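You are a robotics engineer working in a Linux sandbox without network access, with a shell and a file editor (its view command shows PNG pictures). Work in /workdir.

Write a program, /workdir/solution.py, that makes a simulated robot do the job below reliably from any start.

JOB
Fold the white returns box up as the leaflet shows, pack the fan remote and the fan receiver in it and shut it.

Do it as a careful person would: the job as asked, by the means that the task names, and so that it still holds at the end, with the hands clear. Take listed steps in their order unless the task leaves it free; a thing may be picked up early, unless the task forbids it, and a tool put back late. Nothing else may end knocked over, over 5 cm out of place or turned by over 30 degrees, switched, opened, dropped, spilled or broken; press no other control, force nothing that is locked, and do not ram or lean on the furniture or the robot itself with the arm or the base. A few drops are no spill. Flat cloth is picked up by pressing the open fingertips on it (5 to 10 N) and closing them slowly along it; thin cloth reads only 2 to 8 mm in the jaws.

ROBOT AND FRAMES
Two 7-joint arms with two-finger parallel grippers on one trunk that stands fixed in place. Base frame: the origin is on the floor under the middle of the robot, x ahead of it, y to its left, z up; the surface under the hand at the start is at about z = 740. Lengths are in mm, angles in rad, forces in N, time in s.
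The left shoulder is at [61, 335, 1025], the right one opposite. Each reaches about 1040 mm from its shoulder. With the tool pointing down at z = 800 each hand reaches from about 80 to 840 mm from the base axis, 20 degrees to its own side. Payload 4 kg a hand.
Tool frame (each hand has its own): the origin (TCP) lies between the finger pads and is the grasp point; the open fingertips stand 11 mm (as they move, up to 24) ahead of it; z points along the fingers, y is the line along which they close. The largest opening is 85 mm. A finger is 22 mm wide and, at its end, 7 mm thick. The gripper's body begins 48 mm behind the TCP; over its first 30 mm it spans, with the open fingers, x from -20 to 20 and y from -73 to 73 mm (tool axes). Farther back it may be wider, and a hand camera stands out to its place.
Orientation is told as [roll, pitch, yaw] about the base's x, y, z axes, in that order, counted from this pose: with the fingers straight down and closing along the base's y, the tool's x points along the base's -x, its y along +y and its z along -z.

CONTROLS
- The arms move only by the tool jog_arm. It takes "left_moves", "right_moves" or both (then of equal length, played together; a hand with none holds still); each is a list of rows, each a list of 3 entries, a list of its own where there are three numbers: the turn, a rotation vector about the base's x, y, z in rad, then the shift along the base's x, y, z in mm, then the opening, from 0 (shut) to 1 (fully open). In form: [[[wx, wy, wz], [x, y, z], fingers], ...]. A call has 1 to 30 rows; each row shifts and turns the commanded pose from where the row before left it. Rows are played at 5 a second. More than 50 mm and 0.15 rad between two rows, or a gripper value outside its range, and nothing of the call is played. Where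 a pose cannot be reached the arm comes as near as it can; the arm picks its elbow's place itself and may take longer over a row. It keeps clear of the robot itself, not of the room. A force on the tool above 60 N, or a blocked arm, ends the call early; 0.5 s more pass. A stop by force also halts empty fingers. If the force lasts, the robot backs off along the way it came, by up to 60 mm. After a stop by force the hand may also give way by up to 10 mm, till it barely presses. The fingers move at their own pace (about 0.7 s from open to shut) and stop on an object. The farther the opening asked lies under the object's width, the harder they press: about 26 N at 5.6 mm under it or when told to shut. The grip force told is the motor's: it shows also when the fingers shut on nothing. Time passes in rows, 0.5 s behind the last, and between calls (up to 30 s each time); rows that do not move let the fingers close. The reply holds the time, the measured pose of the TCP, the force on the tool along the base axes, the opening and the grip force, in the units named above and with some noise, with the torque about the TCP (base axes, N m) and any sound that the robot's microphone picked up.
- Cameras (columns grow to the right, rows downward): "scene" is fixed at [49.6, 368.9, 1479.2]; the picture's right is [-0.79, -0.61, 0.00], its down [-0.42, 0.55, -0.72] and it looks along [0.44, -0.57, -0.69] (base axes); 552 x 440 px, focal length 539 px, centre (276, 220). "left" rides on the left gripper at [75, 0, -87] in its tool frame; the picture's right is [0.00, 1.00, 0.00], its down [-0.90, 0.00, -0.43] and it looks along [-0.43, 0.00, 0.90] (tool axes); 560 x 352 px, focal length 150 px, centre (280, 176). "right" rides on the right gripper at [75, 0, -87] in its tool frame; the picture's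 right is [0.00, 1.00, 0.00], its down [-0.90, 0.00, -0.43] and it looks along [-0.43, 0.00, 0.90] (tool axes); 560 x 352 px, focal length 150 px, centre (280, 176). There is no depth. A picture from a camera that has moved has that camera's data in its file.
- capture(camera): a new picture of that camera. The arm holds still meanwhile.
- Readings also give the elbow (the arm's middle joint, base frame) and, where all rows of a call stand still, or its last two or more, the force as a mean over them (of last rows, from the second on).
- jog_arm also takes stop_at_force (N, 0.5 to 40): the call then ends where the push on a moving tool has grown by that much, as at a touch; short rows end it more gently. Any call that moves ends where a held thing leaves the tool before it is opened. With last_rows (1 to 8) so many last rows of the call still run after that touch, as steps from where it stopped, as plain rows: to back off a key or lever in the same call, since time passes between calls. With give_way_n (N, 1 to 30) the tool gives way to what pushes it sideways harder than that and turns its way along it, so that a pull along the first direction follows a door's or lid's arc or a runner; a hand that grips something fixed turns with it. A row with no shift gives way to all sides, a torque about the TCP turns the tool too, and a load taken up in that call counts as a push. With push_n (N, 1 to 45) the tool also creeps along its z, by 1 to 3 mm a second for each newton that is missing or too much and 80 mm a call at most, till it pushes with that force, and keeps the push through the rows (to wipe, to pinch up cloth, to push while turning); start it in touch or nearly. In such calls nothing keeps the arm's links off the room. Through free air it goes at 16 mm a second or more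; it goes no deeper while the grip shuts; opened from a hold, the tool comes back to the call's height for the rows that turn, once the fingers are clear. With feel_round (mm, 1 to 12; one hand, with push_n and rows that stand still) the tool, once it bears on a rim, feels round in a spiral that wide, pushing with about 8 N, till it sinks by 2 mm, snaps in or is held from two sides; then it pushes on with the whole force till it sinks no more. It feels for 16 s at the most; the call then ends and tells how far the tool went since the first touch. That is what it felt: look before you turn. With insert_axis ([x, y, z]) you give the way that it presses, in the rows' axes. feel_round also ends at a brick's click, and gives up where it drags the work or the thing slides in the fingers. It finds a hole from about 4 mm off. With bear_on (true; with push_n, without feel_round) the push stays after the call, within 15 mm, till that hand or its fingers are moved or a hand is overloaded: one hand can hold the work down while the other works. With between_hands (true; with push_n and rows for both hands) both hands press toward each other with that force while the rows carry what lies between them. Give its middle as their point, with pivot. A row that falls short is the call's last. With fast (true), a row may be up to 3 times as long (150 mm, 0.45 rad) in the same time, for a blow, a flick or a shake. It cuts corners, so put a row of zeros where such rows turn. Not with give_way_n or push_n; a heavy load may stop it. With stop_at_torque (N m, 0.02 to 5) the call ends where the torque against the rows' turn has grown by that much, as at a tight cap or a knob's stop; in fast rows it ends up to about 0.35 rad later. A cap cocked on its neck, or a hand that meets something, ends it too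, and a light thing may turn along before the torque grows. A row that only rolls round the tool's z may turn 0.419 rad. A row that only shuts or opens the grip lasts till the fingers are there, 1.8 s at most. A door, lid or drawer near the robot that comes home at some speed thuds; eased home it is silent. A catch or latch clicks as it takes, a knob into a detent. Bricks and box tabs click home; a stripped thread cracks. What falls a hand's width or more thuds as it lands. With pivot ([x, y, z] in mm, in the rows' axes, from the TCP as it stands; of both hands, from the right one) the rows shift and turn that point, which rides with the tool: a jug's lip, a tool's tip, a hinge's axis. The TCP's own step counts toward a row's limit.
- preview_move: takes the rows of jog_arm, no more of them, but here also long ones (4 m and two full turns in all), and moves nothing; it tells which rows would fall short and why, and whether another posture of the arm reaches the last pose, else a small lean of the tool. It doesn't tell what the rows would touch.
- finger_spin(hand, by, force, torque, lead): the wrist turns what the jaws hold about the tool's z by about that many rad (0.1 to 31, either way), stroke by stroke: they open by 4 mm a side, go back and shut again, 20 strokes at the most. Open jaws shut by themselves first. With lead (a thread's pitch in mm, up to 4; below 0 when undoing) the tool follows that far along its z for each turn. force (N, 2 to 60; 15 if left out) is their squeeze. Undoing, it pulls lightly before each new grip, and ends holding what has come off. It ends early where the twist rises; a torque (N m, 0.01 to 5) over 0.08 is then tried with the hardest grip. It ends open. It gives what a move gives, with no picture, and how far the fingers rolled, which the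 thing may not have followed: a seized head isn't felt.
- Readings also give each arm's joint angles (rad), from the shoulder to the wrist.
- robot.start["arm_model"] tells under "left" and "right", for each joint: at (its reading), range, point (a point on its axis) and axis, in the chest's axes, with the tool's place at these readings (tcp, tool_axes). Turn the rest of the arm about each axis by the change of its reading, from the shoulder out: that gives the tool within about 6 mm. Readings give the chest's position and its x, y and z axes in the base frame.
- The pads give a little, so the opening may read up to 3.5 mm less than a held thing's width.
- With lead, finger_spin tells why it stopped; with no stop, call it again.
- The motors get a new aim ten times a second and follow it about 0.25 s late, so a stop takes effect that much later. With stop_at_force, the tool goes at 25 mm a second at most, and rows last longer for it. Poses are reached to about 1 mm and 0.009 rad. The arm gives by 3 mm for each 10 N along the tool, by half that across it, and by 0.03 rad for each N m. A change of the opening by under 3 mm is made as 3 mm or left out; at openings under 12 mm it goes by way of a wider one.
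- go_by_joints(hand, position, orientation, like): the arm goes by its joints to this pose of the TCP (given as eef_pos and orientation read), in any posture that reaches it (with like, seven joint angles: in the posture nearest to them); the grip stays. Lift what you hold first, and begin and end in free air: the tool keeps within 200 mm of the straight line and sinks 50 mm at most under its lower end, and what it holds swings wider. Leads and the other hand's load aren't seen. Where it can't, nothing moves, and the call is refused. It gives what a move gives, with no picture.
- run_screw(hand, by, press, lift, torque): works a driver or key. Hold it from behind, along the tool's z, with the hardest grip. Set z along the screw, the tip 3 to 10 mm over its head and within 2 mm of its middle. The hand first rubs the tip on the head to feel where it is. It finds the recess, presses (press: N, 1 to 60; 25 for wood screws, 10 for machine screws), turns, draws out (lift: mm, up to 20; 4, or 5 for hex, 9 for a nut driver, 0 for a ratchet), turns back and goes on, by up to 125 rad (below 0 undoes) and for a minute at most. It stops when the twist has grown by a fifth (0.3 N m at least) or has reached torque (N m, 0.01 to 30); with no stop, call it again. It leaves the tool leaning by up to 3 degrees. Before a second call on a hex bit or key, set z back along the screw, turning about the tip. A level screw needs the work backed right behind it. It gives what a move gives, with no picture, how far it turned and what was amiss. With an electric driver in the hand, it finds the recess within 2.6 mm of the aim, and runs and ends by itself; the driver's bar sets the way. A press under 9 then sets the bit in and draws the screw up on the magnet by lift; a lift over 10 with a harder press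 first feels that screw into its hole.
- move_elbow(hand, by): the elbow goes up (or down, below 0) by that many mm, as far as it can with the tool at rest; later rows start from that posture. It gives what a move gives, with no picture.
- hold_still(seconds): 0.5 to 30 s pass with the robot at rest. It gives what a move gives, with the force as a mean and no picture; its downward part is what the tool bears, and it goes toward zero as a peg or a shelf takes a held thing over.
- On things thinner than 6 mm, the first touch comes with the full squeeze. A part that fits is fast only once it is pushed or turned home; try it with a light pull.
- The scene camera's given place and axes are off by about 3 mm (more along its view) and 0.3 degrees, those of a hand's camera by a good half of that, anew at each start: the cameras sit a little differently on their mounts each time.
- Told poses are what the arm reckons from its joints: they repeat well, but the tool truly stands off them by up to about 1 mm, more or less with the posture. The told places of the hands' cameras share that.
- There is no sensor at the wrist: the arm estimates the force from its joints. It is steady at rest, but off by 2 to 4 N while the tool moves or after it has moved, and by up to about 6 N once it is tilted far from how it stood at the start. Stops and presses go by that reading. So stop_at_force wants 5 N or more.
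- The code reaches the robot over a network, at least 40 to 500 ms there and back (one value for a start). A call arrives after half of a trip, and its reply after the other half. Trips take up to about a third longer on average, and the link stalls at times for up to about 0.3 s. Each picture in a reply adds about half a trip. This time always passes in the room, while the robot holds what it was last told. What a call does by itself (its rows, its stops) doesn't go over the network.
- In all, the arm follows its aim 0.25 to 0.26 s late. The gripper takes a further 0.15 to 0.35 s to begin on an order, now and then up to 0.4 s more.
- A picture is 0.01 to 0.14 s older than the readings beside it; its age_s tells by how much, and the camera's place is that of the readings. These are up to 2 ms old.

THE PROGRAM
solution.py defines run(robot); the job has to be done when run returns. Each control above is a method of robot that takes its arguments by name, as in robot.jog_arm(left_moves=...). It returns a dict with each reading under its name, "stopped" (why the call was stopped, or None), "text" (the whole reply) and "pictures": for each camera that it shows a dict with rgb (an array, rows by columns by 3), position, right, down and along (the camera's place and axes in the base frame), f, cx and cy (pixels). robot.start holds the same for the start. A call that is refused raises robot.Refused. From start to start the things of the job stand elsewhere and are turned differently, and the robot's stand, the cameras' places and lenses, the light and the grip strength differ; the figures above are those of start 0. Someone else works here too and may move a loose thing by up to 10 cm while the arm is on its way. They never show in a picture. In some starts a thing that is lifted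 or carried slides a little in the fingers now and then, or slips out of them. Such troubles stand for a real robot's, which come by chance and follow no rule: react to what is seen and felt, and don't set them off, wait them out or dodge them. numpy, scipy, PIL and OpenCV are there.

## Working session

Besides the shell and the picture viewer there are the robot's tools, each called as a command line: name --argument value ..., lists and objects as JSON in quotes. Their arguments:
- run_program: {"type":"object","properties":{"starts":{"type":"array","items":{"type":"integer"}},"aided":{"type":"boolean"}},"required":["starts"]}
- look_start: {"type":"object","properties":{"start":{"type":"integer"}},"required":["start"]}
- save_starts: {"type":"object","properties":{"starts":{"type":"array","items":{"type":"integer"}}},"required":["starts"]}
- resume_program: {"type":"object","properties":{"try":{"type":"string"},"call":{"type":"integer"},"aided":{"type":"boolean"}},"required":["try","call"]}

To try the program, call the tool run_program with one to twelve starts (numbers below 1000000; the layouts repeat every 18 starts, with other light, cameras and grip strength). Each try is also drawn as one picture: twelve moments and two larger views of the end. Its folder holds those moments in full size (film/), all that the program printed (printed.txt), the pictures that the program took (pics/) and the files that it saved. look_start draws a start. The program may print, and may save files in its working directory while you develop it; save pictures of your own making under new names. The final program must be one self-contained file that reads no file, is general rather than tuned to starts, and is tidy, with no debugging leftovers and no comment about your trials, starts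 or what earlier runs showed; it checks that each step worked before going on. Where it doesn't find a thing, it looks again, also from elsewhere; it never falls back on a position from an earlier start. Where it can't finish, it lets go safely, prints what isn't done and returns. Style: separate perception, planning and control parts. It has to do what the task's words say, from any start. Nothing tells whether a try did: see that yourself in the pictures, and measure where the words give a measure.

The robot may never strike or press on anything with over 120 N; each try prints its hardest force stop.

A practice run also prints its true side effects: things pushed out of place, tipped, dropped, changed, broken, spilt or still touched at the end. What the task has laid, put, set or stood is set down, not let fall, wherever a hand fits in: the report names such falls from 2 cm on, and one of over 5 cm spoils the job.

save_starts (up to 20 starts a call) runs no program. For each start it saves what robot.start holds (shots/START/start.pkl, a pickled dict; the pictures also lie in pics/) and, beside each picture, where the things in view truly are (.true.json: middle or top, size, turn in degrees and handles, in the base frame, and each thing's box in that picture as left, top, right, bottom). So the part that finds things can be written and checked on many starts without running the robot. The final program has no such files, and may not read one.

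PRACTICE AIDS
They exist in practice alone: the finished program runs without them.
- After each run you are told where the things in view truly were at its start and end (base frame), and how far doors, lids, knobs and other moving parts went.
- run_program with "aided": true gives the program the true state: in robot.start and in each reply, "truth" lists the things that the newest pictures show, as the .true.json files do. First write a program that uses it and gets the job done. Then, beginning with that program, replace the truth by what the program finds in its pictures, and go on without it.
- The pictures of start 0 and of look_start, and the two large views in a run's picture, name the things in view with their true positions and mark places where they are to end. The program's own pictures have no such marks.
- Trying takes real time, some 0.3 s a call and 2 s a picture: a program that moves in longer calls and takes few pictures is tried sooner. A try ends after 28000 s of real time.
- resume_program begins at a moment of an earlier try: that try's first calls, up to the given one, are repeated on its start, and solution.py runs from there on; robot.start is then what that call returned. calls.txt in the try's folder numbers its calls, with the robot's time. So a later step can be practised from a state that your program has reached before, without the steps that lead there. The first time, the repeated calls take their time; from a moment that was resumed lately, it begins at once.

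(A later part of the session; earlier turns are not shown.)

```bash
cd /workdir; ls; md5sum solution.py final_060.py; cat runs/060_start161/printed.txt; cat runs/060_start161/calls.txt | cut -c1-200
```

```text
__pycache__
build.sh
dev
final_050.py
final_053.py
final_060.py
geo.py
geo2.py
mont.py
pics
runs
shots
solution.py
src
src_041
src_043
src_046
src_048
src_049
src_050
src_053
src_056
src_060
start0
top.py
tr.py
v
4e1f2baec4c80c08a72050725d96ae88  solution.py
4e1f2baec4c80c08a72050725d96ae88  final_060.py
Could not lay the blank ready: the right hand did not get to its place.
Not done: lay the blank ready; fold up the far side; fold up the near side; fold in the far back ear; fold in the near back ear; fold in the far front ear; fold in the near front ear; stand the far side upright; stand the near side upright; fold up the front wall; roll the inner wall over and lock it; fold up the back wall; fold in the far wing; fold in the near wing; fold in the flap; pack the fan receiver; pack the fan remote; shut the lid.
1 5.3 s jog_arm
2 5.5 s capture
3 5.9 s capture
4 12.3 s jog_arm
5 12.5 s capture
6 15.9 s jog_arm
7 16.1 s capture
8 18.6 s jog_arm
9 20.4 s jog_arm
10 22.7 s jog_arm
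11 24.4 s jog_arm
12 25.8 s jog_arm
13 27.6 s jog_arm
14 29.3 s jog_arm
15 30.8 s jog_arm
16 31.0 s capture
17 34.5 s jog_arm
18 34.7 s capture
19 40.1 s jog_arm
20 40.3 s capture
21 42.8 s jog_arm
22 44.5 s jog_arm
23 46.7 s jog_arm
24 50.2 s jog_arm
25 51.5 s jog_arm
26 53.4 s jog_arm
27 55.1 s jog_arm
28 56.7 s jog_arm
29 56.9 s capture
30 61.3 s jog_arm
31 61.5 s capture
32 65.1 s jog_arm
33 66.2 s jog_arm
34 68.1 s jog_arm
35 70.8 s jog_arm
36 72.1 s jog_arm
37 73.6 s jog_arm
38 75.2 s jog_arm
39 76.5 s jog_arm
40 78.0 s jog_arm
41 79.6 s jog_arm
42 80.8 s jog_arm
43 82.3 s jog_arm
44 83.8 s jog_arm
45 84.9 s jog_arm
46 86.5 s jog_arm
47 88.0 s jog_arm
48 89.3 s jog_arm
49 90.8 s jog_arm
50 91.7 s jog_arm
51 93.2 s jog_arm
```

```bash
cd /workdir; cat src/d_ctrl.py
```

```text
# ======================================================================================
# Control: the arms
# ======================================================================================

ROWS_PER_SECOND, ROWS_PER_CALL, ROW_TURN = 5, 30, 0.145
NEWTONS_PER_MM = 2.3
LAST_JOINT_SENSE = {"left": -1, "right": 1}


class Arms:
    """Plays paths of poses and keeps track of what each hand was last told."""

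    def __init__(self, robot):
        self.robot = robot
        self.reading = robot.start
        self.clicks = 0
        self.aim = {hand: self.measured(hand) for hand in HANDS}

    def measured(self, hand):
        return pose_in(self.reading, hand)

    def force(self, hand):
        return vec(*self.reading[f"{hand}_ft_force"])

    def take_up(self, hand):
        """Counts the next rows from where the hand really is, which takes out the arm's own error."""
        self.aim[hand] = self.measured(hand).opened(self.aim[hand].opening)

    def note(self, reply):
        self.reading = reply
        self.clicks += sum(line.count("click") for line in reply["text"].splitlines() if line.startswith("heard"))

    def wait(self, seconds):
        self.note(self.robot.hold_still(seconds=seconds))

    def rows(self, paths):
        """For each hand, the rows along its path and the pose after each. The hands keep in step."""
        played = {hand: [] for hand in paths}
        starts = {hand: self.aim[hand] for hand in paths}
        for index in range(max(map(len, paths.values()))):
            ends = {hand: path[min(index, len(path) - 1)] for hand, path in paths.items()}
            turns = {hand: Rotation.from_matrix(ends[hand].axes @ starts[hand].axes.T).as_rotvec() for hand in paths}
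            shifts = {hand: ends[hand].position - starts[hand].position for hand in paths}
            count = int(np.ceil(max(max(np.linalg.norm(shifts[hand]) * ROWS_PER_SECOND / ends[hand].speed,
                                        np.linalg.norm(turns[hand]) / ROW_TURN, 1) for hand in paths) - 1e-6))
            for hand, end in ends.items():
                row = [(turns[hand] / count).tolist(), (shifts[hand] / count).tolist(), end.opening / FULL_OPENING]
                for part in np.arange(1, count + 1) / count:
                    axes = Rotation.from_rotvec(turns[hand] * part).as_matrix() @ starts[hand].axes
                    played[hand].append((row, Pose(starts[hand].position + shifts[hand] * part, axes, end.opening)))
            starts = ends
        return played

    def move(self, paths, carrying=False, **options):
        """Plays a list of poses for each hand named in paths; fails if the hands don't get there.

        Card that slips off a finger ends a call like a lost load and slackens both arms. Unless
        something is carried, both hands then go back to their aims and the path goes on.
        """
        played = self.rows(paths)
        for first in range(0, max(map(len, played.values())), ROWS_PER_CALL):
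            part = {hand: rows[first:first + ROWS_PER_CALL] for hand, rows in played.items()}
            moves = {f"{hand}_moves": [row for row, _ in rows] for hand, rows in part.items()}
            try:
                self.note(self.robot.jog_arm(**moves, **options))
            except self.robot.Refused as refusal:
                raise StepFailed(f"the robot refused a move ({refusal})") from refusal
            self.aim.update({hand: rows[-1][1] for hand, rows in part.items()})
            stopped = self.reading["stopped"]
            if stopped:
                rest = {hand: [self.aim[hand]] for hand in HANDS}
                for hand in HANDS:
                    self.take_up(hand)
                slip = re.search(r"row (\d+).*held thing left", stopped)
                if carrying or not slip:
                    raise StepFailed(stopped)
                for hand, rows in played.items():
                    rest[hand] = [pose for _, pose in rows[first + int(slip[1]) - 1:]]
                return self.move(rest, **options)
        for hand in paths:
            aim, real = self.aim[hand], self.measured(hand)
            off_turn = Rotation.from_matrix(aim.axes @ real.axes.T).magnitude()
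            if np.linalg.norm(aim.position - real.position) > 35 or off_turn > 0.12:
                raise StepFailed(f"the {hand} hand did not get to its place")

    def way(self, hand, pose, height):
        """A path to a pose that crosses over with the fingertips no lower than height above the bench."""
        def raised(low):
            return low.moved(UP * max(0, BENCH + height - low.tip[2]))

        start, end = raised(self.aim[hand]), raised(pose)
        middle = replace(end, position=(start.position + end.position) / 2,
                         axes=Rotation.from_matrix([start.axes, end.axes]).mean().as_matrix())
        if start.axes[:, 0] @ end.axes[:, 0] < -0.2:
            middle = replace(middle, axes=ROOM.pose((0, 0, 0), UP, (1, 0, 0)).axes)
        return [start, middle, end, pose]

    def go(self, poses, height=85, carrying=False):
        """Brings hands through free air to poses in free air."""
        self.move({hand: self.way(hand, pose, height) for hand, pose in poses.items()}, carrying)
        for hand in poses:
            self.take_up(hand)

    def turn_cameras_ahead(self, poses):
        """Goes to upright poses with the cameras ahead, round the way that unwinds the last joint."""
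        paths = {}
        for hand, pose in poses.items():
            start = self.aim[hand]
            swing = wrap(-np.degrees(np.arctan2(start.axes[1, 0], start.axes[0, 0])))
            wound = np.degrees(self.reading[f"{hand}_joint angles"][6])
            swing = min(swing - 360, swing, swing + 360, key=lambda s: abs(wound + LAST_JOINT_SENSE[hand] * s))
            middle = replace(pose, position=(start.position + pose.position) / 2, axes=turn(UP, swing / 2) @ start.axes)
            paths[hand] = [middle, pose]
        self.move(paths)

    def press(self, hand, force):
        """Goes on down, or eases off, till a hand that bears on something presses with this force."""
        for _ in range(3):
            missing = force - self.force(hand)[2]
            if abs(missing) < 3:
                break
            self.move({hand: [self.aim[hand].moved(-UP * np.clip(0.9 * missing / NEWTONS_PER_MM, -14, 10), 30)]})

    def lower(self, hand, pose):
        """Goes gently down to a pose; returns by how much a touch kept the hand above it."""
        self.take_up(hand)
        with suppress(StepFailed):
            self.move({hand: [pose.moved(0, 25)]}, carrying=True, stop_at_force=10)
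        return (self.measured(hand).position - pose.position)[2]

    def set_opening(self, hand, opening):
        self.move({hand: [self.aim[hand].opened(opening)] * 4})

    def lift(self, hands, height=130):
        """Takes hands straight up off the work, gently at first."""
        def path(aim):
            return [aim.moved(UP * 35, 70), aim.moved(UP * max(35, BENCH + height - aim.tip[2]))]

        self.move({hand: path(self.aim[hand]) for hand in hands})
        for hand in hands:
            self.take_up(hand)


# ======================================================================================
# Control: what the hands do with the card and the items
# ======================================================================================

def fingertip(frame, hand, place, lean, speed=TRAVEL_SPEED):
    """Shut jaws at a place, leaning to their own side to leave room for the other hand."""
    return frame.pose(place, leaning(OWN_SIDE[hand], lean), AHEAD, speed=speed)


class Section:
    """Poses of open jaws in the upright plane across a crease; the outer finger's pad does the work.

    s runs outward from the crease and z upward from the bench.
    """

    def __init__(self, frame, crease, outward, camera, opening):
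        self.frame, self.camera, self.opening = frame, camera, opening
        self.crease, self.outward = vec(*crease, 0), vec(*outward, 0)

    def at(self, s, z, speed=TRAVEL_SPEED, lean=4.5, opening=None):
        opening = self.opening if opening is None else opening
        side = np.sign(np.cross(-UP, self.camera) @ self.outward)
        return self.frame.pose(self.crease + s * self.outward + z * UP, leaning(self.outward, lean), self.camera,
                               opening, (0, side * opening / 2), speed)

    def arc(self, radius, angle, speed, lean=4.5):
        """The fingertip on the outer face of a panel that stands at this angle."""
        s = radius * cos(angle) + HALF_CARD * sin(angle)
        z = radius * sin(angle) + HALF_CARD * (1 - cos(angle)) + np.interp(angle, (150, 170), (0, 1.5))
        return self.at(s, z, speed, lean)

    def moved(self, shift):
        return Section(self.frame.moved(shift), self.crease[:2], self.outward[:2], self.camera, self.opening)


def slide_card(arms, tracks):
    """Slides the card under fingertips that follow their tracks."""
    arms.go({hand: track[0].moved(UP * 30) for hand, track in tracks.items()}, height=150)
    arms.move({hand: [track[0].moved(0, 50)] + [pose.moved(0, 60) for pose in track]
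               for hand, track in tracks.items()})
    arms.lift(list(tracks), 150)


def pin_card(arms, hand, frame, v, lean):
    """Holds the card down on the bench with a fingertip."""
    arms.go({hand: fingertip(frame, hand, (0, v, 18), lean)}, height=100)
    arms.move({hand: [fingertip(frame, hand, (0, v, -13), lean, 50)]})
    if arms.force(hand)[2] < 15:
        raise StepFailed("the finger found nothing to hold down")


def pry_up(arms, hand, section, length):
    """Starts a flat panel's fold, so that a finger fits under it; the finger ends just outside its edge.

    The pad presses on the edge and carries it up by friction, while the other hand, which pins the
    card, leans against the push. Returns the section, moved by as much as the card has given way.
    """
    holder = OTHER[hand]
    pinned, before = arms.aim[holder], arms.measured(holder).position
    braced = pinned.moved(section.frame.axes @ section.outward * 4.5)
    radius = length - 12.5
    arms.go({hand: section.at(length + 8, 10)}, height=80)
    arms.move({hand: [section.at(length + 7, -1, 40), section.at(radius, -1, 30)]
               + [section.at(radius * cos(a), radius * sin(a), 16) for a in (10, 22, 35, 48)],
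               holder: [pinned, braced]})
    arms.move({hand: [section.at(length + 7, 23, 60)], holder: [pinned]})
    return section.moved(1.15 * (arms.measured(holder).position - before))


def reach_under(arms, hand, section, length, flat):
    """Brings the finger down just outside a panel, which is pried up first if it lies flat."""
    if flat:
        section = pry_up(arms, hand, section, length)
    else:
        arms.go({hand: section.at(length + 8, 10)}, height=80)
    arms.move({hand: [section.at(length + 6, 2, 70)]})
    return section


def fold_over(arms, hand, section, radius, angle, dwell, lean=lambda angle: 4.5):
    """Folds a panel over to an angle and holds it there, since it springs about half way back."""
    arms.move({hand: [section.at(radius, 2 + 7.5 * sin(lean(0) - 4.5), 40, lean(0))]
               + [section.arc(radius, a, 35, lean(a)) for a in (15, 30, 45)]
               + [section.arc(radius, a, 60, lean(a)) for a in np.linspace(62, angle, 6)]})
    if dwell:
        arms.wait(dwell)
    arms.move({hand: [section.arc(radius, a, 90, lean(a)) for a in np.linspace(angle, 90, 4)[1:]]
               + [section.at(30, radius, 90, lean(90)), section.at(30, 85, lean=lean(90))]})


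def fold_side(arms, frame, su, dwell, flat):
    section = Section(frame, (su * HALF_WIDTH, 30), (su, 0), OWN_SIDE["right"], FULL_OPENING)
    fold_over(arms, "right", reach_under(arms, "right", section, WALL, flat), WALL - 11, 150, dwell)


def fold_wing(arms, frame, su, dwell, flat):
    section = Section(frame, (su * LID_HALF_WIDTH, 226), (su, 0), OWN_SIDE["right"], FULL_OPENING)
    fold_over(arms, "right", reach_under(arms, "right", section, TUCK, flat), TUCK - 11, 174, dwell)


def fold_flap(arms, frame, angle):
    """Folds the flap, which already stands off the bench."""
    section = Section(frame, (0, FLAP_CREASE), (0, 1), AHEAD, 40)
    arms.go({"right": section.at(TUCK + 10, 12, lean=20)})
    arms.move({"right": [section.at(TUCK + 8, 4, 60, 20)]})
    fold_over(arms, "right", section, TUCK - 11, angle, 0, lambda a: np.interp(a, (0, 60, 130), (20, 10, 25)))


def fold_ear(arms, hand, frame, su, sv, dwell):
    """Sweeps an ear right round against its side, from where it springs back to a right angle.

    The finger pushes low down, where it turns the ear and not the side.
    """
    def at(angle, z=13, speed=110):
        along = vec(-su * sin(angle), sv * cos(angle), 0)
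        push = vec(-su * cos(angle), -sv * sin(angle), 0)
        standoff = HALF_CARD + 11 * abs(push[0]) + 10 * abs(push[1])
        back = vec(su * np.interp(angle, (0, 120), (0.1, 0)), sv * np.interp(angle, (-30, 90), (0.1, 0.32)), 1)
        return frame.pose(vec(su * 89, sv * EAR_CREASE, z) + 44 * along - standoff * push, back, AHEAD, speed=speed)

    arms.go({hand: at(-32, speed=TRAVEL_SPEED)})
    arms.move({hand: [at(a) for a in np.linspace(0, 178, 9)] + [at(178)]})
    if dwell:
        arms.wait(dwell)
    arms.move({hand: [at(a) for a in np.linspace(178, 60, 6)[1:]] + [at(60, 85, TRAVEL_SPEED)]})


def straighten_side(arms, frame, su, past, dwell):
    """Pushes a side that leans outward back to past mm beyond upright."""
    def at(u, z, speed):
        return frame.pose((su * u, -45, z), leaning(OWN_SIDE["left"], 15), AHEAD, 0, (FINGER_HALF_WIDTH * su, 0), speed)

    arms.go({"left": at(122, 36, TRAVEL_SPEED)})
    arms.move({"left": [at(HALF_WIDTH + HALF_CARD - past, 36, 70)]})
    if dwell:
        arms.wait(dwell)
    arms.move({"left": [at(110, 36, 100), at(110, 85, TRAVEL_SPEED)]})


def raise_front_wall(arms, frame, flat):
    """Gets under the inner wall, raises the front wall by it and starts the roll over the ears."""
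    edge = Section(frame, (0, FRONT_TOP - WALL_TOP / 2), (0, -1), AHEAD, 50)
    edge = reach_under(arms, "left", edge, INNER_WALL + WALL_TOP / 2, flat)
    wall = Section(edge.frame, (0, -HALF_DEPTH), (0, -1), AHEAD, 50)

    def over_top(angle, speed):
        return wall.at(-3.5 - 35 * sin(angle), 56 + 35 * cos(angle), speed, 25)

    arms.move({"left": [edge.at(43 * cos(a), 43 * sin(a), 30) for a in (3, 12, 22, 35, 48, 60)]})
    arms.move({"left": [wall.at(87 * cos(a), 87 * sin(a), 60, lean)
                        for a, lean in ((38, 12), (52, 20), (68, 25), (85, 25))]})
    arms.move({"left": [over_top(a, 60) for a in (20, 45, 70, 95, 120)]})
    arms.move({"left": [over_top(a, 90) for a in (90, 60, 30)]
               + [wall.at(54, 105, 120, 25), wall.at(100, 105, lean=25)]})


def roll_inner_wall(arms, frame):
    """One finger stands the front wall up while the other rolls the inner wall down and squeezes it."""
    wall = Section(frame, (0, -HALF_DEPTH), (0, -1), AHEAD, 60)
    arms.go({"left": wall.at(118, 34, lean=35)}, height=80)
    arms.move({"left": [wall.at(64, 34, 80, 35), wall.at(HALF_CARD, 32, 60, 35)]})
    for z, lean, opening in ((28, 24, 52), (23, 12, 43), (18, 0, 34), (16, 0, 24), (14, 0, 16), (14, 0, 8)):
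        arms.move({"left": [wall.at(HALF_CARD, z, 60, lean, opening)]})
    arms.wait(4)


def lock_front_wall(arms, frame):
    """With the jaws astride the rolled wall, presses its tabs into their slots till both have clicked.

    The hand leans so that its palm bears on the wall's top. Shutting the jaws brings the tabs
    over the slots; opening them under the load lets the tabs go in.
    """
    def astride(z, opening, speed=30):
        return frame.pose((-30, -EAR_CREASE, z), leaning(-AHEAD, 42), AHEAD, opening, speed=speed)

    def open_under_load():
        aim = arms.aim["left"].opened(16)
        arms.move({"left": [aim.moved(-UP * 0.3 * step) for step in range(1, 6)]})

    arms.move({"left": [frame.pose((0, -EAR_CREASE, z), UP, AHEAD, 20) for z in (16, 18, 20)]
               + [astride(18, 20, TRAVEL_SPEED), astride(-6, 20)]})
    for _ in range(3):
        arms.press("left", 50)
        arms.wait(2)
        arms.press("left", 18)
        arms.set_opening("left", 0)
        arms.press("left", 47)
        open_under_load()
        if arms.clicks >= TABS:
            break
    arms.wait(2)
    arms.move({"left": [astride(20, 16), *[astride(20, 30)] * 3, astride(95, 30, 100)]})


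def raise_back_wall(arms, frame):
    """Gets a finger under the flap, stands the back wall up by the lid, and lays the lid back."""
    edge = Section(frame, (0, FLAP_CREASE), (0, 1), AHEAD, 60)
    wall = Section(frame, (0, HALF_DEPTH), (0, 1), AHEAD, 60)
    way_up = [(200, 9, 40), (193, 20, 40), (187, 36, 35), (183, 52, 30), (180, 68, 20), (180, 82, 15), (180, 98, 15)]
    way_down = [(180, 82, 15), (182, 68, 20), (186, 52, 25), (192, 36, 35), (200, 22, 45), (205, 10, 55),
                (290, 15, 55), (320, 25, 35)]

    def swing(stations, speed):
        return [wall.at(r * cos(a), HALF_CARD + r * sin(a), speed, lean) for r, a, lean in stations]

    pry_up(arms, "right", edge, TUCK)
    arms.move({"right": [edge.at(52, 7, 120, 40), edge.at(8, 7, 60, 40)]})
    arms.move({"right": swing(way_up[:2], 80) + swing(way_up[2:], 120)})
    arms.move({"right": swing(way_down, 120)})


class Closing:
    """Shuts the lid: the right hand brings it over, the left hand tucks the flap in.

    The right jaws are open: one finger bears on the lid while the other backs the box.
    """

    def __init__(self, arms, frame):
        self.arms, self.frame = arms, frame

    def right(self, v, z, lean, opening=FULL_OPENING, speed=120):
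        return self.frame.pose((0, v, z), leaning(OWN_SIDE["right"], lean), AHEAD, opening, (0, -opening / 2), speed)

    def left(self, v, z, speed=120):
        side = OWN_SIDE["left"]
        return self.frame.pose((0, v, z), leaning(side, 18), side, 0, (-FINGER_HALF_WIDTH, 0), speed)

    def behind_wall(self, radius, angle, opening=FULL_OPENING):
        return self.right(HALF_DEPTH + radius * cos(angle) + 7 * sin(angle),
                          HALF_CARD + radius * sin(angle) - 7 * cos(angle), 47, opening)

    @staticmethod
    def lid_point(distance, rise, standoff=0.0):
        """v and z of a point on the lid when that stands rise degrees above level."""
        return vec(HALF_DEPTH - distance * cos(rise) + standoff * sin(rise),
                   HALF_CARD + WALL + distance * sin(rise) + standoff * cos(rise))

    def on_lid(self, rise, speed=80):
        distance = np.interp(rise, (0, 13, 27, 42), (81.5, 79.5, 77, 74.5))
        lean = min(50, rise + 7.5)
        standoff = HALF_CARD + 7.5 * max(0, sin(rise - lean))
        return self.right(*self.lid_point(distance, rise, standoff), lean, speed=speed)

    def on_flap(self, rise, angle, distance=32, speed=50):
        slope = angle - rise
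        offset = vec(-distance * cos(slope) - HALF_CARD * sin(slope), -distance * sin(slope) + HALF_CARD * cos(slope))
        return self.left(*(self.lid_point(LID_DEPTH, rise) + offset), speed)

    def bring_over(self):
        self.arms.go({"left": self.left(-95, 30), "right": self.right(315, 32, 45, 30)}, height=130)
        self.arms.move({"left": [self.left(-79, 30, 60)],
                        "right": [self.right(258, 32, 45, 30), self.behind_wall(180, 17, 30),
                                  self.behind_wall(175, 28, 30), self.behind_wall(165, 42), self.behind_wall(150, 58)]})
        self.arms.move({"right": [self.behind_wall(138, 75), *map(self.on_lid, (90, 70, 55))]})
        self.arms.move({"left": [self.left(-130, 35), self.left(-130, 140)],
                        "right": [self.on_lid(50), self.on_lid(42)]})

    def tuck_flap(self):
        rise = 27
        self.arms.move({"right": [self.on_lid(35), self.on_lid(rise)]})
        self.arms.move({"left": [self.on_flap(rise, 15, 36, 120)]
                        + [self.on_flap(rise, a) for a in (45, 65, 80, 95, 114)]})
        self.arms.move({"left": [self.on_flap(20, 112), self.left(-62, 64, 40)],
                        "right": [self.on_lid(20, 40), self.on_lid(13, 40)]})
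        self.arms.move({"left": [self.left(-105, 68), self.left(-130, 140)]})

    def press_shut(self, dwell):
        self.arms.move({"right": [self.on_lid(6, 40), self.on_lid(-0.5, 40)]})
        self.arms.wait(dwell)

    def let_go(self):
        aim = self.arms.aim["right"]
        self.arms.move({"right": [aim.moved(self.frame.axes @ shift, speed) for shift, speed in
                                  (((0, 8, 15), 30), ((0, 60, 60), 60), ((0, 130, 130), TRAVEL_SPEED))]})


def lay_flat(arms, item, frame):
    """Tips an item that stands on its side in the box toward the middle, by dragging its top."""
    u, v, _ = frame.local(item.place.point((0, 0, 0)))
    inward = -np.sign(v)
    top = fingertip(frame, "left", (u, v + 7 * inward, item.height), 0)
    arms.go({"left": top.moved(UP * 20)})
    arms.lower("left", top)
    arms.move({"left": [top.moved(frame.axes @ (0, 30 * inward, -6), 30)]})
    arms.lift(["left"])


def is_held(arms, item):
    return abs(arms.measured("left").opening - item.width) < 4


def pick_up(arms, transfer):
    """Goes down from the hover and takes the item."""
    wide = transfer.grip.opened(transfer.hover.opening)
    arms.move({"left": [wide.moved(UP * (transfer.hover.position - wide.position))]})
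    if arms.lower("left", wide) > 4:
        raise StepFailed(f"the fingers do not get down beside the {transfer.item.name}")
    arms.set_opening("left", transfer.grip.opening)
    if not is_held(arms, transfer.item):
        raise StepFailed(f"the {transfer.item.name} is not in the jaws")


def carry(arms, transfer):
    """Carries the held item over and sets it down. If that fails, it goes back to where it lay."""
    item = transfer.item
    try:
        arms.move({"left": [transfer.way[0].moved(0, 70), *transfer.way[1:]]}, carrying=True)
        if arms.lower("left", transfer.release) > 8 or not is_held(arms, item):
            raise StepFailed(f"the {item.name} did not get down to its place")
    except StepFailed:
        arms.wait(1)
        if is_held(arms, item):
            arms.go({"left": transfer.grip.moved(UP * 30)}, HIGH_CARRY + 10, carrying=True)
            arms.lower("left", transfer.grip)
        raise
    arms.set_opening("left", item.width + 6)
    arms.lift(["left"], 90)
```

```bash
cd /workdir; cat src/e_job.py; cat src/c_plan.py
```

```text
# ======================================================================================
# The job
# ======================================================================================

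ATTEMPTS = 6
LOCKED = {"front wall": 90, "wall top": 86, "inner wall": 94, "far side": 89, "near side": 89}


class Scene:
    """What is known of the bench. The methods move a camera to where it can see, and look."""

    def __init__(self, arms):
        self.arms = arms
        self.pictures = {hand: [arms.robot.start["pictures"][hand]] for hand in HANDS}
        self.calibrations = {}
        self.box = self.clutter = None
        self.items = {}
        self.fallen = set()
        self.outcomes = []

    def picture(self, hand):
        return self.arms.robot.capture(camera=hand)["pictures"][hand]

    def view(self, hand):
        return View(self.picture(hand), self.arms.reading, self.calibrations[hand])

    def survey(self, attempt):
        """Calibrates the cameras, then finds the blank, the items and whatever else is on the bench."""
        self.arms.turn_cameras_ahead(survey_poses(attempt))
        views = []
        for hand in HANDS:
            self.pictures[hand].append(self.picture(hand))
            self.calibrations[hand] = calibrate(self.pictures[hand], self.arms.reading, hand)
            if self.calibrations[hand] is None:
                raise StepFailed(f"the {hand} camera does not see its fingers")
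            views.append(View(self.pictures[hand][-1], self.arms.reading, self.calibrations[hand]))
        self.box = self.box or find_blank(views)
        self.items = {kind: self.items.get(kind) or find_item(views, kind) for kind in ITEMS}
        if not (self.box and all(self.items.values())):
            raise StepFailed("not everything is to be seen")
        self.clutter = find_clutter(views, self.box.outlines() + [item.corners() for item in self.items.values()])

    def expect(self, *outcomes):
        """Names the angles that creases may have at the next look, the likeliest outcome first."""
        self.outcomes = outcomes

    def look_at_box(self, hand, v):
        """Measures the box's place and the creases that are expected to have changed; returns the view."""
        guesses = [self.box.folded(outcome) for outcome in (*self.outcomes, {})]
        creases = list(self.outcomes[0]) if self.outcomes else []
        for pose in box_viewpoints(hand, self.box.frame, v):
            self.arms.go({hand: pose})
            view = self.view(hand)
            box = find_box(view, guesses, creases)
            if box:
                self.box, self.outcomes = box, []
                return view
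        raise StepFailed("the box is not to be seen")

    def look_at_item(self, kind):
        """The item, measured from close by. If it is not where it was, it is looked for from elsewhere."""
        for attempt in range(len(SURVEY_SHIFTS)):
            expected = self.items[kind].place
            self.arms.go({"left": item_viewpoint(expected)}, height=110)
            item = self.spot(kind)
            if not item:
                self.arms.go({"left": survey_poses(attempt)["left"]})
                self.spot(kind)
            elif item.place.distance(expected) < 60:
                return item
        raise StepFailed(f"the {kind.name} is not to be seen")

    def spot(self, kind):
        """The item as the left camera sees it from where it is, or None."""
        item = find_item([self.view("left")], kind, self.box.frame if kind in self.fallen else None)
        self.items[kind] = item or self.items[kind]
        return item

    def points_of_others(self, kind):
        return np.vstack([item.covered_points() for other, item in self.items.items() if other != kind])


class Job:
    """The steps of the job. Each one looks, acts, and looks again; it returns whether it has worked."""

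    def __init__(self, robot):
        self.arms = Arms(robot)
        self.scene = Scene(self.arms)
        self.work = self.pinned = None

    @property
    def frame(self):
        return self.scene.box.frame

    @property
    def angles(self):
        return self.scene.box.angles

    def steps(self):
        return [
            ("find the blank, the leaflet and the things to pack", self.survey),
            ("clear the work place", self.clear_work_place),
            ("lay the blank ready", self.lay_ready),
            *[(f"fold up the {flank} side", self.side, flank) for flank in FLANKS],
            *[(f"fold in the {flank} {end} ear", self.ear, flank, end) for end in ENDS for flank in FLANKS],
            *[(f"stand the {flank} side upright", self.upright, flank) for flank in FLANKS],
            ("fold up the front wall", self.front_wall),
            ("roll the inner wall over and lock it", self.inner_wall),
            ("fold up the back wall", self.back_wall),
            *[(f"fold in the {flank} wing", self.wing, flank) for flank in FLANKS],
            ("fold in the flap", self.flap),
            *[(f"pack the {kind.name}", self.pack, kind) for kind in ITEMS],
            ("shut the lid", self.shut),
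        ]

    def carry_out(self, step, *arguments):
        """Runs a step till it has worked. After a mishap the hands first get clear of the work."""
        reason = "it did not come out right"
        for attempt in range(ATTEMPTS):
            try:
                if step(attempt, *arguments):
                    return
            except StepFailed as failure:
                reason = str(failure)
                self.let_go()
        raise GaveUp(reason)

    def let_go(self):
        """Frees the jaws and lifts the working hand off first, while the other still holds the card."""
        for hand in sorted(HANDS, key=lambda hand: bool(self.pinned) and hand == self.pinned[0]):
            opening = self.arms.measured(hand).opening
            with suppress(StepFailed):
                if 3 < opening < FULL_OPENING - 3:
                    self.arms.set_opening(hand, min(opening + 10, FULL_OPENING))
            with suppress(StepFailed):
                self.arms.lift([hand], 150)
        self.note_pin(None)

    def note_pin(self, pinned):
        self.pinned = pinned
        if self.scene.box:
            self.scene.box = replace(self.scene.box, lid_down=bool(pinned) and pinned[1] > HALF_DEPTH)

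    def unpin(self):
        if self.pinned:
            self.arms.lift([self.pinned[0]], 130 if self.scene.box.lid_down else 100)
            self.note_pin(None)

    def pin(self, hand, v, lean, look_from):
        """Has one hand hold the card down at v, while the other one looks from over look_from."""
        if self.pinned == (hand, v):
            return
        self.unpin()
        self.scene.look_at_box(OTHER[hand], look_from)
        if not is_near(self.frame, self.work, 35, 10):
            self.slide_to_work_place(slide_spots(self.scene.box, self.work))
            raise StepFailed("the box does not stay at the work place")
        before = self.frame
        pin_card(self.arms, hand, before, v, lean)
        self.note_pin((hand, v))
        self.scene.look_at_box(OTHER[hand], look_from)
        if not is_near(self.frame, before, 12, 5):
            raise StepFailed("the box moved before it was held")

    # ---------------------------------------------------------------- getting ready

    def survey(self, attempt):
        self.scene.survey(attempt)
        self.work = work_frame(self.scene.clutter)
        return True

    def clear_work_place(self, attempt):
        items = self.scene.items

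        def in_the_way():
            return [kind for kind in ITEMS if is_in_the_way(items[kind], self.work)]

        for kind in sorted(in_the_way(), key=lambda kind: -items[kind].place.y):
            item = self.scene.look_at_item(kind)
            obstacles = np.vstack([self.scene.clutter, self.scene.points_of_others(kind)])
            self.move_item(kind, parking_transfer(item, obstacles, self.work))
            self.scene.look_at_item(kind)
        return not in_the_way()

    def move_item(self, kind, transfer):
        self.arms.go({"left": transfer.hover}, height=80)
        item = self.scene.spot(kind)
        if not (item and is_near(item.place, transfer.item.place, 8, 10, period=180)):
            raise StepFailed(f"the {kind.name} does not stay where it was seen")
        pick_up(self.arms, transfer)
        self.scene.items[kind] = item.at(transfer.goal)
        try:
            carry(self.arms, transfer)
        except StepFailed:
            self.scene.fallen.add(kind)
            raise

    def lay_ready(self, attempt):
        self.scene.look_at_box("right", 100)
        self.slide_to_work_place(slide_spots(self.scene.box, self.work))
        return is_near(self.frame, self.work, 12, 3.5)

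    def slide_to_work_place(self, spots):
        slide_card(self.arms, slide_tracks(self.frame, self.work, spots))
        self.scene.box = self.scene.box.at(self.work)
        self.arms.go({"left": fingertip(self.work, "left", (0, -150, 130), 15)})
        self.scene.look_at_box("right", 110)

    # ---------------------------------------------------------------- folding

    def side(self, attempt, flank):
        name = f"{flank} side"
        self.pin("left", -45, 25, 110)
        self.scene.expect({name: 83})
        fold_side(self.arms, self.frame, FLANKS[flank], 8 + 4 * attempt, flat=self.angles[name] < 15)
        self.scene.look_at_box("right", 110)
        return self.angles[name] > 72

    def ear(self, attempt, flank, end):
        name, sv = f"{flank} {end} ear", ENDS[end]
        hand = "right" if end == "back" else "left"
        self.pin(OTHER[hand], -45 * sv, 25, 110 * sv)
        self.scene.expect({name: 89, f"{flank} side": 68})
        fold_ear(self.arms, hand, self.frame, FLANKS[flank], sv, 3 * attempt)
        self.scene.look_at_box(hand, 110 * sv)
        return self.angles[name] > 78

    def upright(self, attempt, flank):
        name = f"{flank} side"
        self.pin("right", 45, 25, -110)
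        self.scene.expect({name: 83})
        straighten_side(self.arms, self.frame, FLANKS[flank], 4 + 3 * attempt, 2 * attempt)
        self.scene.look_at_box("left", -110)
        return self.angles[name] > 78

    def front_wall(self, attempt):
        self.pin("right", 45, 25, -110)
        self.scene.expect({"front wall": 45, "inner wall": 54}, {"front wall": 0, "inner wall": 26})
        raise_front_wall(self.arms, self.frame, flat=self.angles["front wall"] + self.angles["inner wall"] < 12)
        self.scene.look_at_box("left", -110)
        return self.angles["front wall"] > 25

    def inner_wall(self, attempt):
        self.pin("right", 45, 25, -110)
        self.scene.expect(LOCKED, {"front wall": 51, "wall top": 39, "inner wall": 72})
        roll_inner_wall(self.arms, self.frame)
        lock_front_wall(self.arms, self.frame)
        self.scene.look_at_box("left", -110)
        signs = [self.arms.clicks >= TABS, self.angles["front wall"] > 80]
        if any(signs):
            self.scene.box = self.scene.box.folded(LOCKED)
        return any(signs) if attempt else all(signs)

    def back_wall(self, attempt):
        self.pin("left", 10, 15, 200)
        self.scene.expect({"back wall": 22, "flap": 16})
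        raise_back_wall(self.arms, self.frame)
        self.scene.look_at_box("right", 260)
        return self.angles["back wall"] > 12

    def wing(self, attempt, flank):
        name = f"{flank} wing"
        self.pin("left", 155, 28, 270)
        self.scene.expect({name: 90})
        fold_wing(self.arms, self.frame, FLANKS[flank], 1 + 4 * attempt, flat=self.angles[name] < 15)
        self.scene.look_at_box("right", 270)
        return self.angles[name] > 83

    def flap(self, attempt):
        self.pin("left", 155, 28, 270)
        self.scene.expect({"flap": 53})
        fold_flap(self.arms, self.frame, 112 + 10 * attempt)
        self.scene.look_at_box("right", 270)
        return self.angles["flap"] > 42

    # ---------------------------------------------------------------- packing and shutting

    def pack(self, attempt, kind):
        if self.pinned or attempt:
            self.arms.go({"right": fingertip(self.frame, "right", (0, 340, 170), 15)})
            self.unpin()
            self.scene.expect({"back wall": 25})
            self.scene.look_at_box("left", 0)
        for other in ITEMS:
            if attempt and other != kind:
                self.scene.look_at_item(other)
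        item = self.scene.look_at_item(kind)
        if self.is_packed(kind):
            return True
        if item.stands_on_side and is_over_floor(item.place, self.frame):
            lay_flat(self.arms, item, self.frame)
            return False
        berth = free_berth(item, self.frame, self.scene.points_of_others(kind))
        if not berth:
            raise StepFailed("there is no room for it in the box")
        if crowds_the_box(item.place, self.frame):
            self.work = self.frame.at(0, 50)
            self.slide_to_work_place({"left": (0, berth[1])})
            return False
        self.move_item(kind, packing_transfer(item, self.frame, berth))
        self.scene.look_at_box("left", 0)
        self.scene.look_at_item(kind)
        return self.is_packed(kind)

    def is_packed(self, kind):
        """Whether the item lies well in the box and leaves room for those that come after it."""
        item, later = self.scene.items[kind], ITEMS[ITEMS.index(kind) + 1:]
        leaves_room = all(free_berth(other, self.frame, item.covered_points()) for other in later)
        return leaves_room and lies_inside(item, self.frame)

    def shut(self, attempt):
        if self.scene.outcomes:
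            self.scene.look_at_box("left", -140)
        closing = Closing(self.arms, self.frame)
        self.scene.expect(*({"back wall": wall, "lid": lid, "flap": flap}
                            for wall, lid, flap in ((88, 92, 88), (87, 78, 92), (75, 70, 55), (45, 45, 55))))
        closing.bring_over()
        closing.tuck_flap()
        closing.press_shut(8 + 4 * attempt)
        closing.let_go()
        self.arms.wait(3)
        view = self.scene.look_at_box("left", -140)
        return self.scene.box.lid_rise < 6 and self.angles["flap"] > 60 and not shows_contents(view, self.frame)


def run(robot):
    job = Job(robot)
    steps = job.steps()
    for index, (name, *step) in enumerate(steps):
        try:
            job.carry_out(*step)
        except Exception as failure:
            job.let_go()
            print(f"Could not {name}: {failure}.")
            print("Not done: " + "; ".join(name for name, *_ in steps[index:]) + ".")
            return
    print("The box is folded, packed and shut.")
# ======================================================================================
# Planning
# ======================================================================================

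WORK_X_RANGE = (400, 470)
WORK_Y = 10
LEAFLET_ROOM = 190
SURE_BENCH_X = 355
WRIST_REACH = (262, 715)
SURVEY_SHIFTS = ((0, 0), (90, -70), (-50, 70), (90, 70), (-50, -70))
LOW_CARRY, HIGH_CARRY = 26, 74
BEFORE_BOX = -150


def room_around(frame, half_length, half_width, points):
    """How far points keep from a rectangle round a frame's origin; below zero where one lies in it."""
    along, across, _ = np.abs(frame.local(points)).T
    return np.min(np.maximum(along - half_length, across - half_width), initial=np.inf)


def is_near(frame, goal, distance, angle, period=360):
    return frame.distance(goal) < distance and abs(wrap(frame.yaw - goal.yaw, period)) < angle


# ---------------------------------------------------------------- reach and viewpoints

def reach_margin(hand, pose):
    distance = np.linalg.norm(pose.wrist - SHOULDER[hand])
    return min(distance - WRIST_REACH[0], WRIST_REACH[1] - distance)


def within_reach(hand, pose):
    """The pose, shifted toward the shoulder or away from it as far as the arm needs."""
    offset = pose.wrist - SHOULDER[hand]
    nearest, farthest = np.sqrt(np.maximum((np.array(WRIST_REACH) + (15, -15)) ** 2 - offset[2] ** 2, 0))
    level = np.linalg.norm(offset[:2])
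    return pose.moved(vec(*offset[:2], 0) / level * (np.clip(level, nearest, farthest) - level))


def reaching_lean(hand, point):
    """The way from the fingers to the wrist: upright where the arm can reach so, else leaning."""
    offset = (point - SHOULDER[hand]) * (1, 1, 0)
    distance = np.linalg.norm(offset)
    reachable = np.clip(distance, WRIST_REACH[0] + 35, WRIST_REACH[1] - 45)
    return offset / distance * (reachable - distance) + UP * WRIST_BEHIND_TCP


def survey_poses(attempt):
    """Poses from which the two cameras see the whole bench; each attempt has other ones."""
    dx, dy = SURVEY_SHIFTS[attempt % len(SURVEY_SHIFTS)]
    return {hand: ROOM.pose((410 + dx, y + dy, 250), leaning((-1, 0, 0), 20), (1, 0, 0), FULL_OPENING)
            for hand, y in (("left", 170), ("right", -250))}


def box_viewpoints(hand, frame, v):
    """Poses for a look at the box from over v, the best one first."""
    return [within_reach(hand, frame.pose((u, v, z), leaning(OWN_SIDE[hand], 8), AHEAD, FULL_OPENING))
            for u, z in ((35, 170), (10, 260), (80, 220))]


def item_viewpoint(place):
    return within_reach("left", ROOM.pose((place.x - 45, place.y, 125), UP, (1, 0, 0), FULL_OPENING))


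# ---------------------------------------------------------------- where the box goes

def work_frame(clutter):
    """The place for folding: within reach of both hands, and with room for them before the leaflet."""
    x, y, _ = clutter.T
    leaflet = np.min(x[(x > 500) & (-330 < y) & (y < 200)], initial=np.inf)
    return Frame(float(np.clip(leaflet - LEAFLET_ROOM, *WORK_X_RANGE)), WORK_Y, 180)


def slide_path(start, goal):
    """Places of the box on its way: first it is turned and brought in line, then slid along the bench."""
    middle = (0, 55, 0)
    first, last = start.point(middle), goal.point(middle)
    corner = vec(last[0], first[1] + 0.2 * (last[1] - first[1]), BENCH)
    swing = wrap(goal.yaw - start.yaw)
    stations = [(first + t * (corner - first), start.yaw + t * swing) for t in np.linspace(0, 1, 5)]
    stations += [(corner + t * (last - corner), goal.yaw) for t in (0.5, 1)]
    return [Frame(*(point - turn(UP, yaw) @ middle)[:2], yaw) for point, yaw in stations]


def slide_spots(box, goal):
    """The u and v at which each hand presses to slide the box: far apart, as the bench and the folds allow.

    The left finger starts short of its spot by as much as it will creep on the card. Once the back
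    wall is folded only the floor is pressed, since pressing the lid too would flatten it.
    """
    frame = box.frame
    creep = vec(np.clip(wrap(goal.yaw - frame.yaw), -55, 55), -0.18 * max(0, goal.y - frame.y))
    spots = {"left": vec(0, -172 if box.angles["inner wall"] < 10 else 0) - creep}
    if box.angles["back wall"] < 10:
        spots["right"] = (0, next((v for v in (295, 255, 215) if frame.point((0, v, 0))[0] > SURE_BENCH_X), 160))
    return spots


def slide_tracks(start, goal, spots):
    """The tracks of fingertips that press on the card at these spots and take it to a goal.

    They go somewhat beyond the goal, since the card lags. The one that has less far to go presses less.
    """
    path = slide_path(start, goal)
    points = {hand: np.array([frame.point((*spot, 0)) for frame in path]) for hand, spot in spots.items()}
    steps = {hand: np.linalg.norm(np.diff(track, axis=0), axis=1) + 1 for hand, track in points.items()}
    tracks = {}
    for hand, track in points.items():
        way, share = track[-1] - track[0], steps[hand] / np.max(list(steps.values()), axis=0)
        track = track + np.outer(np.linspace(0, 1, len(track)), way * (0.1 + 4 / max(np.linalg.norm(way), 8)))
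        track[:, 2] += 0.5 - 7.5 * np.append(share, share[-1]) ** 2
        tracks[hand] = [ROOM.pose(ROOM.local(point), reaching_lean(hand, point), (1, 0, 0)) for point in track]
    return tracks


# ---------------------------------------------------------------- where the items go

@dataclass(frozen=True)
class Transfer:
    """A move of an item to a goal, as poses: over its middle, taking it, on the way, and setting it down."""
    item: Item
    goal: Frame
    hover: Pose
    grip: Pose
    way: list
    release: Pose


def plan_transfer(item, stations, along, cramped=False):
    """The move through stations, each a place and a height, with the item held along mm from its middle."""
    def holding(place, height, lean, along):
        facing_ahead = replace(place, yaw=wrap(place.yaw, 180))
        return facing_ahead.pose((along, 0, height + 6 + FINGER_HALF_WIDTH * sin(abs(lean))),
                                 leaning((1, 0, 0), lean), (1, 0, 0), item.width - 8)

    def margin(lean):
        return min(reach_margin("left", holding(*station, lean, along)) for station in stations)

    leans = (0, -8, 8, -15, 15)
    lean = next((lean for lean in leans if margin(lean) > 0), max(leans, key=margin))
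    rise, room = (60, 12) if cramped else (item.height + 4, 24)
    hover = holding(stations[0][0], rise, lean, 0).opened(item.width + room)
    grip, *way, release = (holding(*station, lean, along) for station in stations)
    return Transfer(item, stations[-1][0], hover, grip, way, release)


def is_in_the_way(item, work):
    """Whether the item lies nearer than the flat blank and the fingers at its end reach."""
    return work.local(item.corners())[:, 1].max() > -228


def parking_transfer(item, obstacles, work):
    """The move to the nearest free place to the left of the work place."""
    spots = [Frame(work.x + dx, work.y + dy, 0) for dx in range(-40, 241, 20) for dy in (270, 300)]
    free = [spot for spot in spots if room_around(spot, item.length / 2, item.width / 2, obstacles) > 32]
    if not free:
        raise StepFailed(f"there is no room to put the {item.name} aside")
    place, goal = item.place, min(free, key=item.place.distance)
    return plan_transfer(item, [(place, 0), (place, LOW_CARRY), (goal, LOW_CARRY), (goal, 14), (goal, 0)], 0)


def is_over_floor(place, frame):
    u, v, _ = frame.local(place.point((0, 0, 0)))
    return abs(u) < HALF_WIDTH and abs(v) < HALF_DEPTH


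def lies_inside(item, frame):
    """Whether the item lies flat on the box's floor, clear of where the wings and the flap come down."""
    u, v, _ = frame.local(item.corners()).T
    return not item.stands_on_side and np.abs(u).max() < 79 and -63 < v.min() and v.max() < 76


def crowds_the_box(place, frame):
    """Whether an item lies so close beside the box that the gripper has no room to take it."""
    tray = frame.point(cuboid(np.linspace(-88, 88, 12), np.linspace(-78, 130, 12), (0,)))
    return not is_over_floor(place, frame) and room_around(place, 55, 66, tray) < 0


def free_berth(item, frame, obstacles):
    """The first berth in which the item and the fingers beside it keep clear of obstacles, or None."""
    for u, v, held_at in item.berths:
        if min(room_around(frame.at(u, v), item.length / 2, item.width / 2, obstacles),
               room_around(frame.at(held_at, v), FINGER_HALF_WIDTH, item.width / 2 + 11, obstacles)) > 0.5:
            return u, v, held_at
    return None


def packing_transfer(item, frame, berth):
    """The move into a berth. The item is carried low, and lifted only to get over the front wall."""
    u, v, held_at = berth
    place, goal, inside = item.place, frame.at(u, v), is_over_floor(item.place, frame)
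    own_u, own_v, _ = frame.local(place.point((0, 0, 0)))
    if own_v < BEFORE_BOX:
        beside, before = frame.at(own_u, BEFORE_BOX), frame.at(u, BEFORE_BOX)
        approach = [(place, LOW_CARRY), (beside, LOW_CARRY), (before, LOW_CARRY), (before, HIGH_CARRY)]
    else:
        approach = [(place, HIGH_CARRY)]
    stations = [(place, 2 * HALF_CARD * inside), *approach, (goal, HIGH_CARRY), (goal, 48), (goal, 2 * HALF_CARD)]
    return plan_transfer(item, stations, u - held_at, cramped=inside)
```

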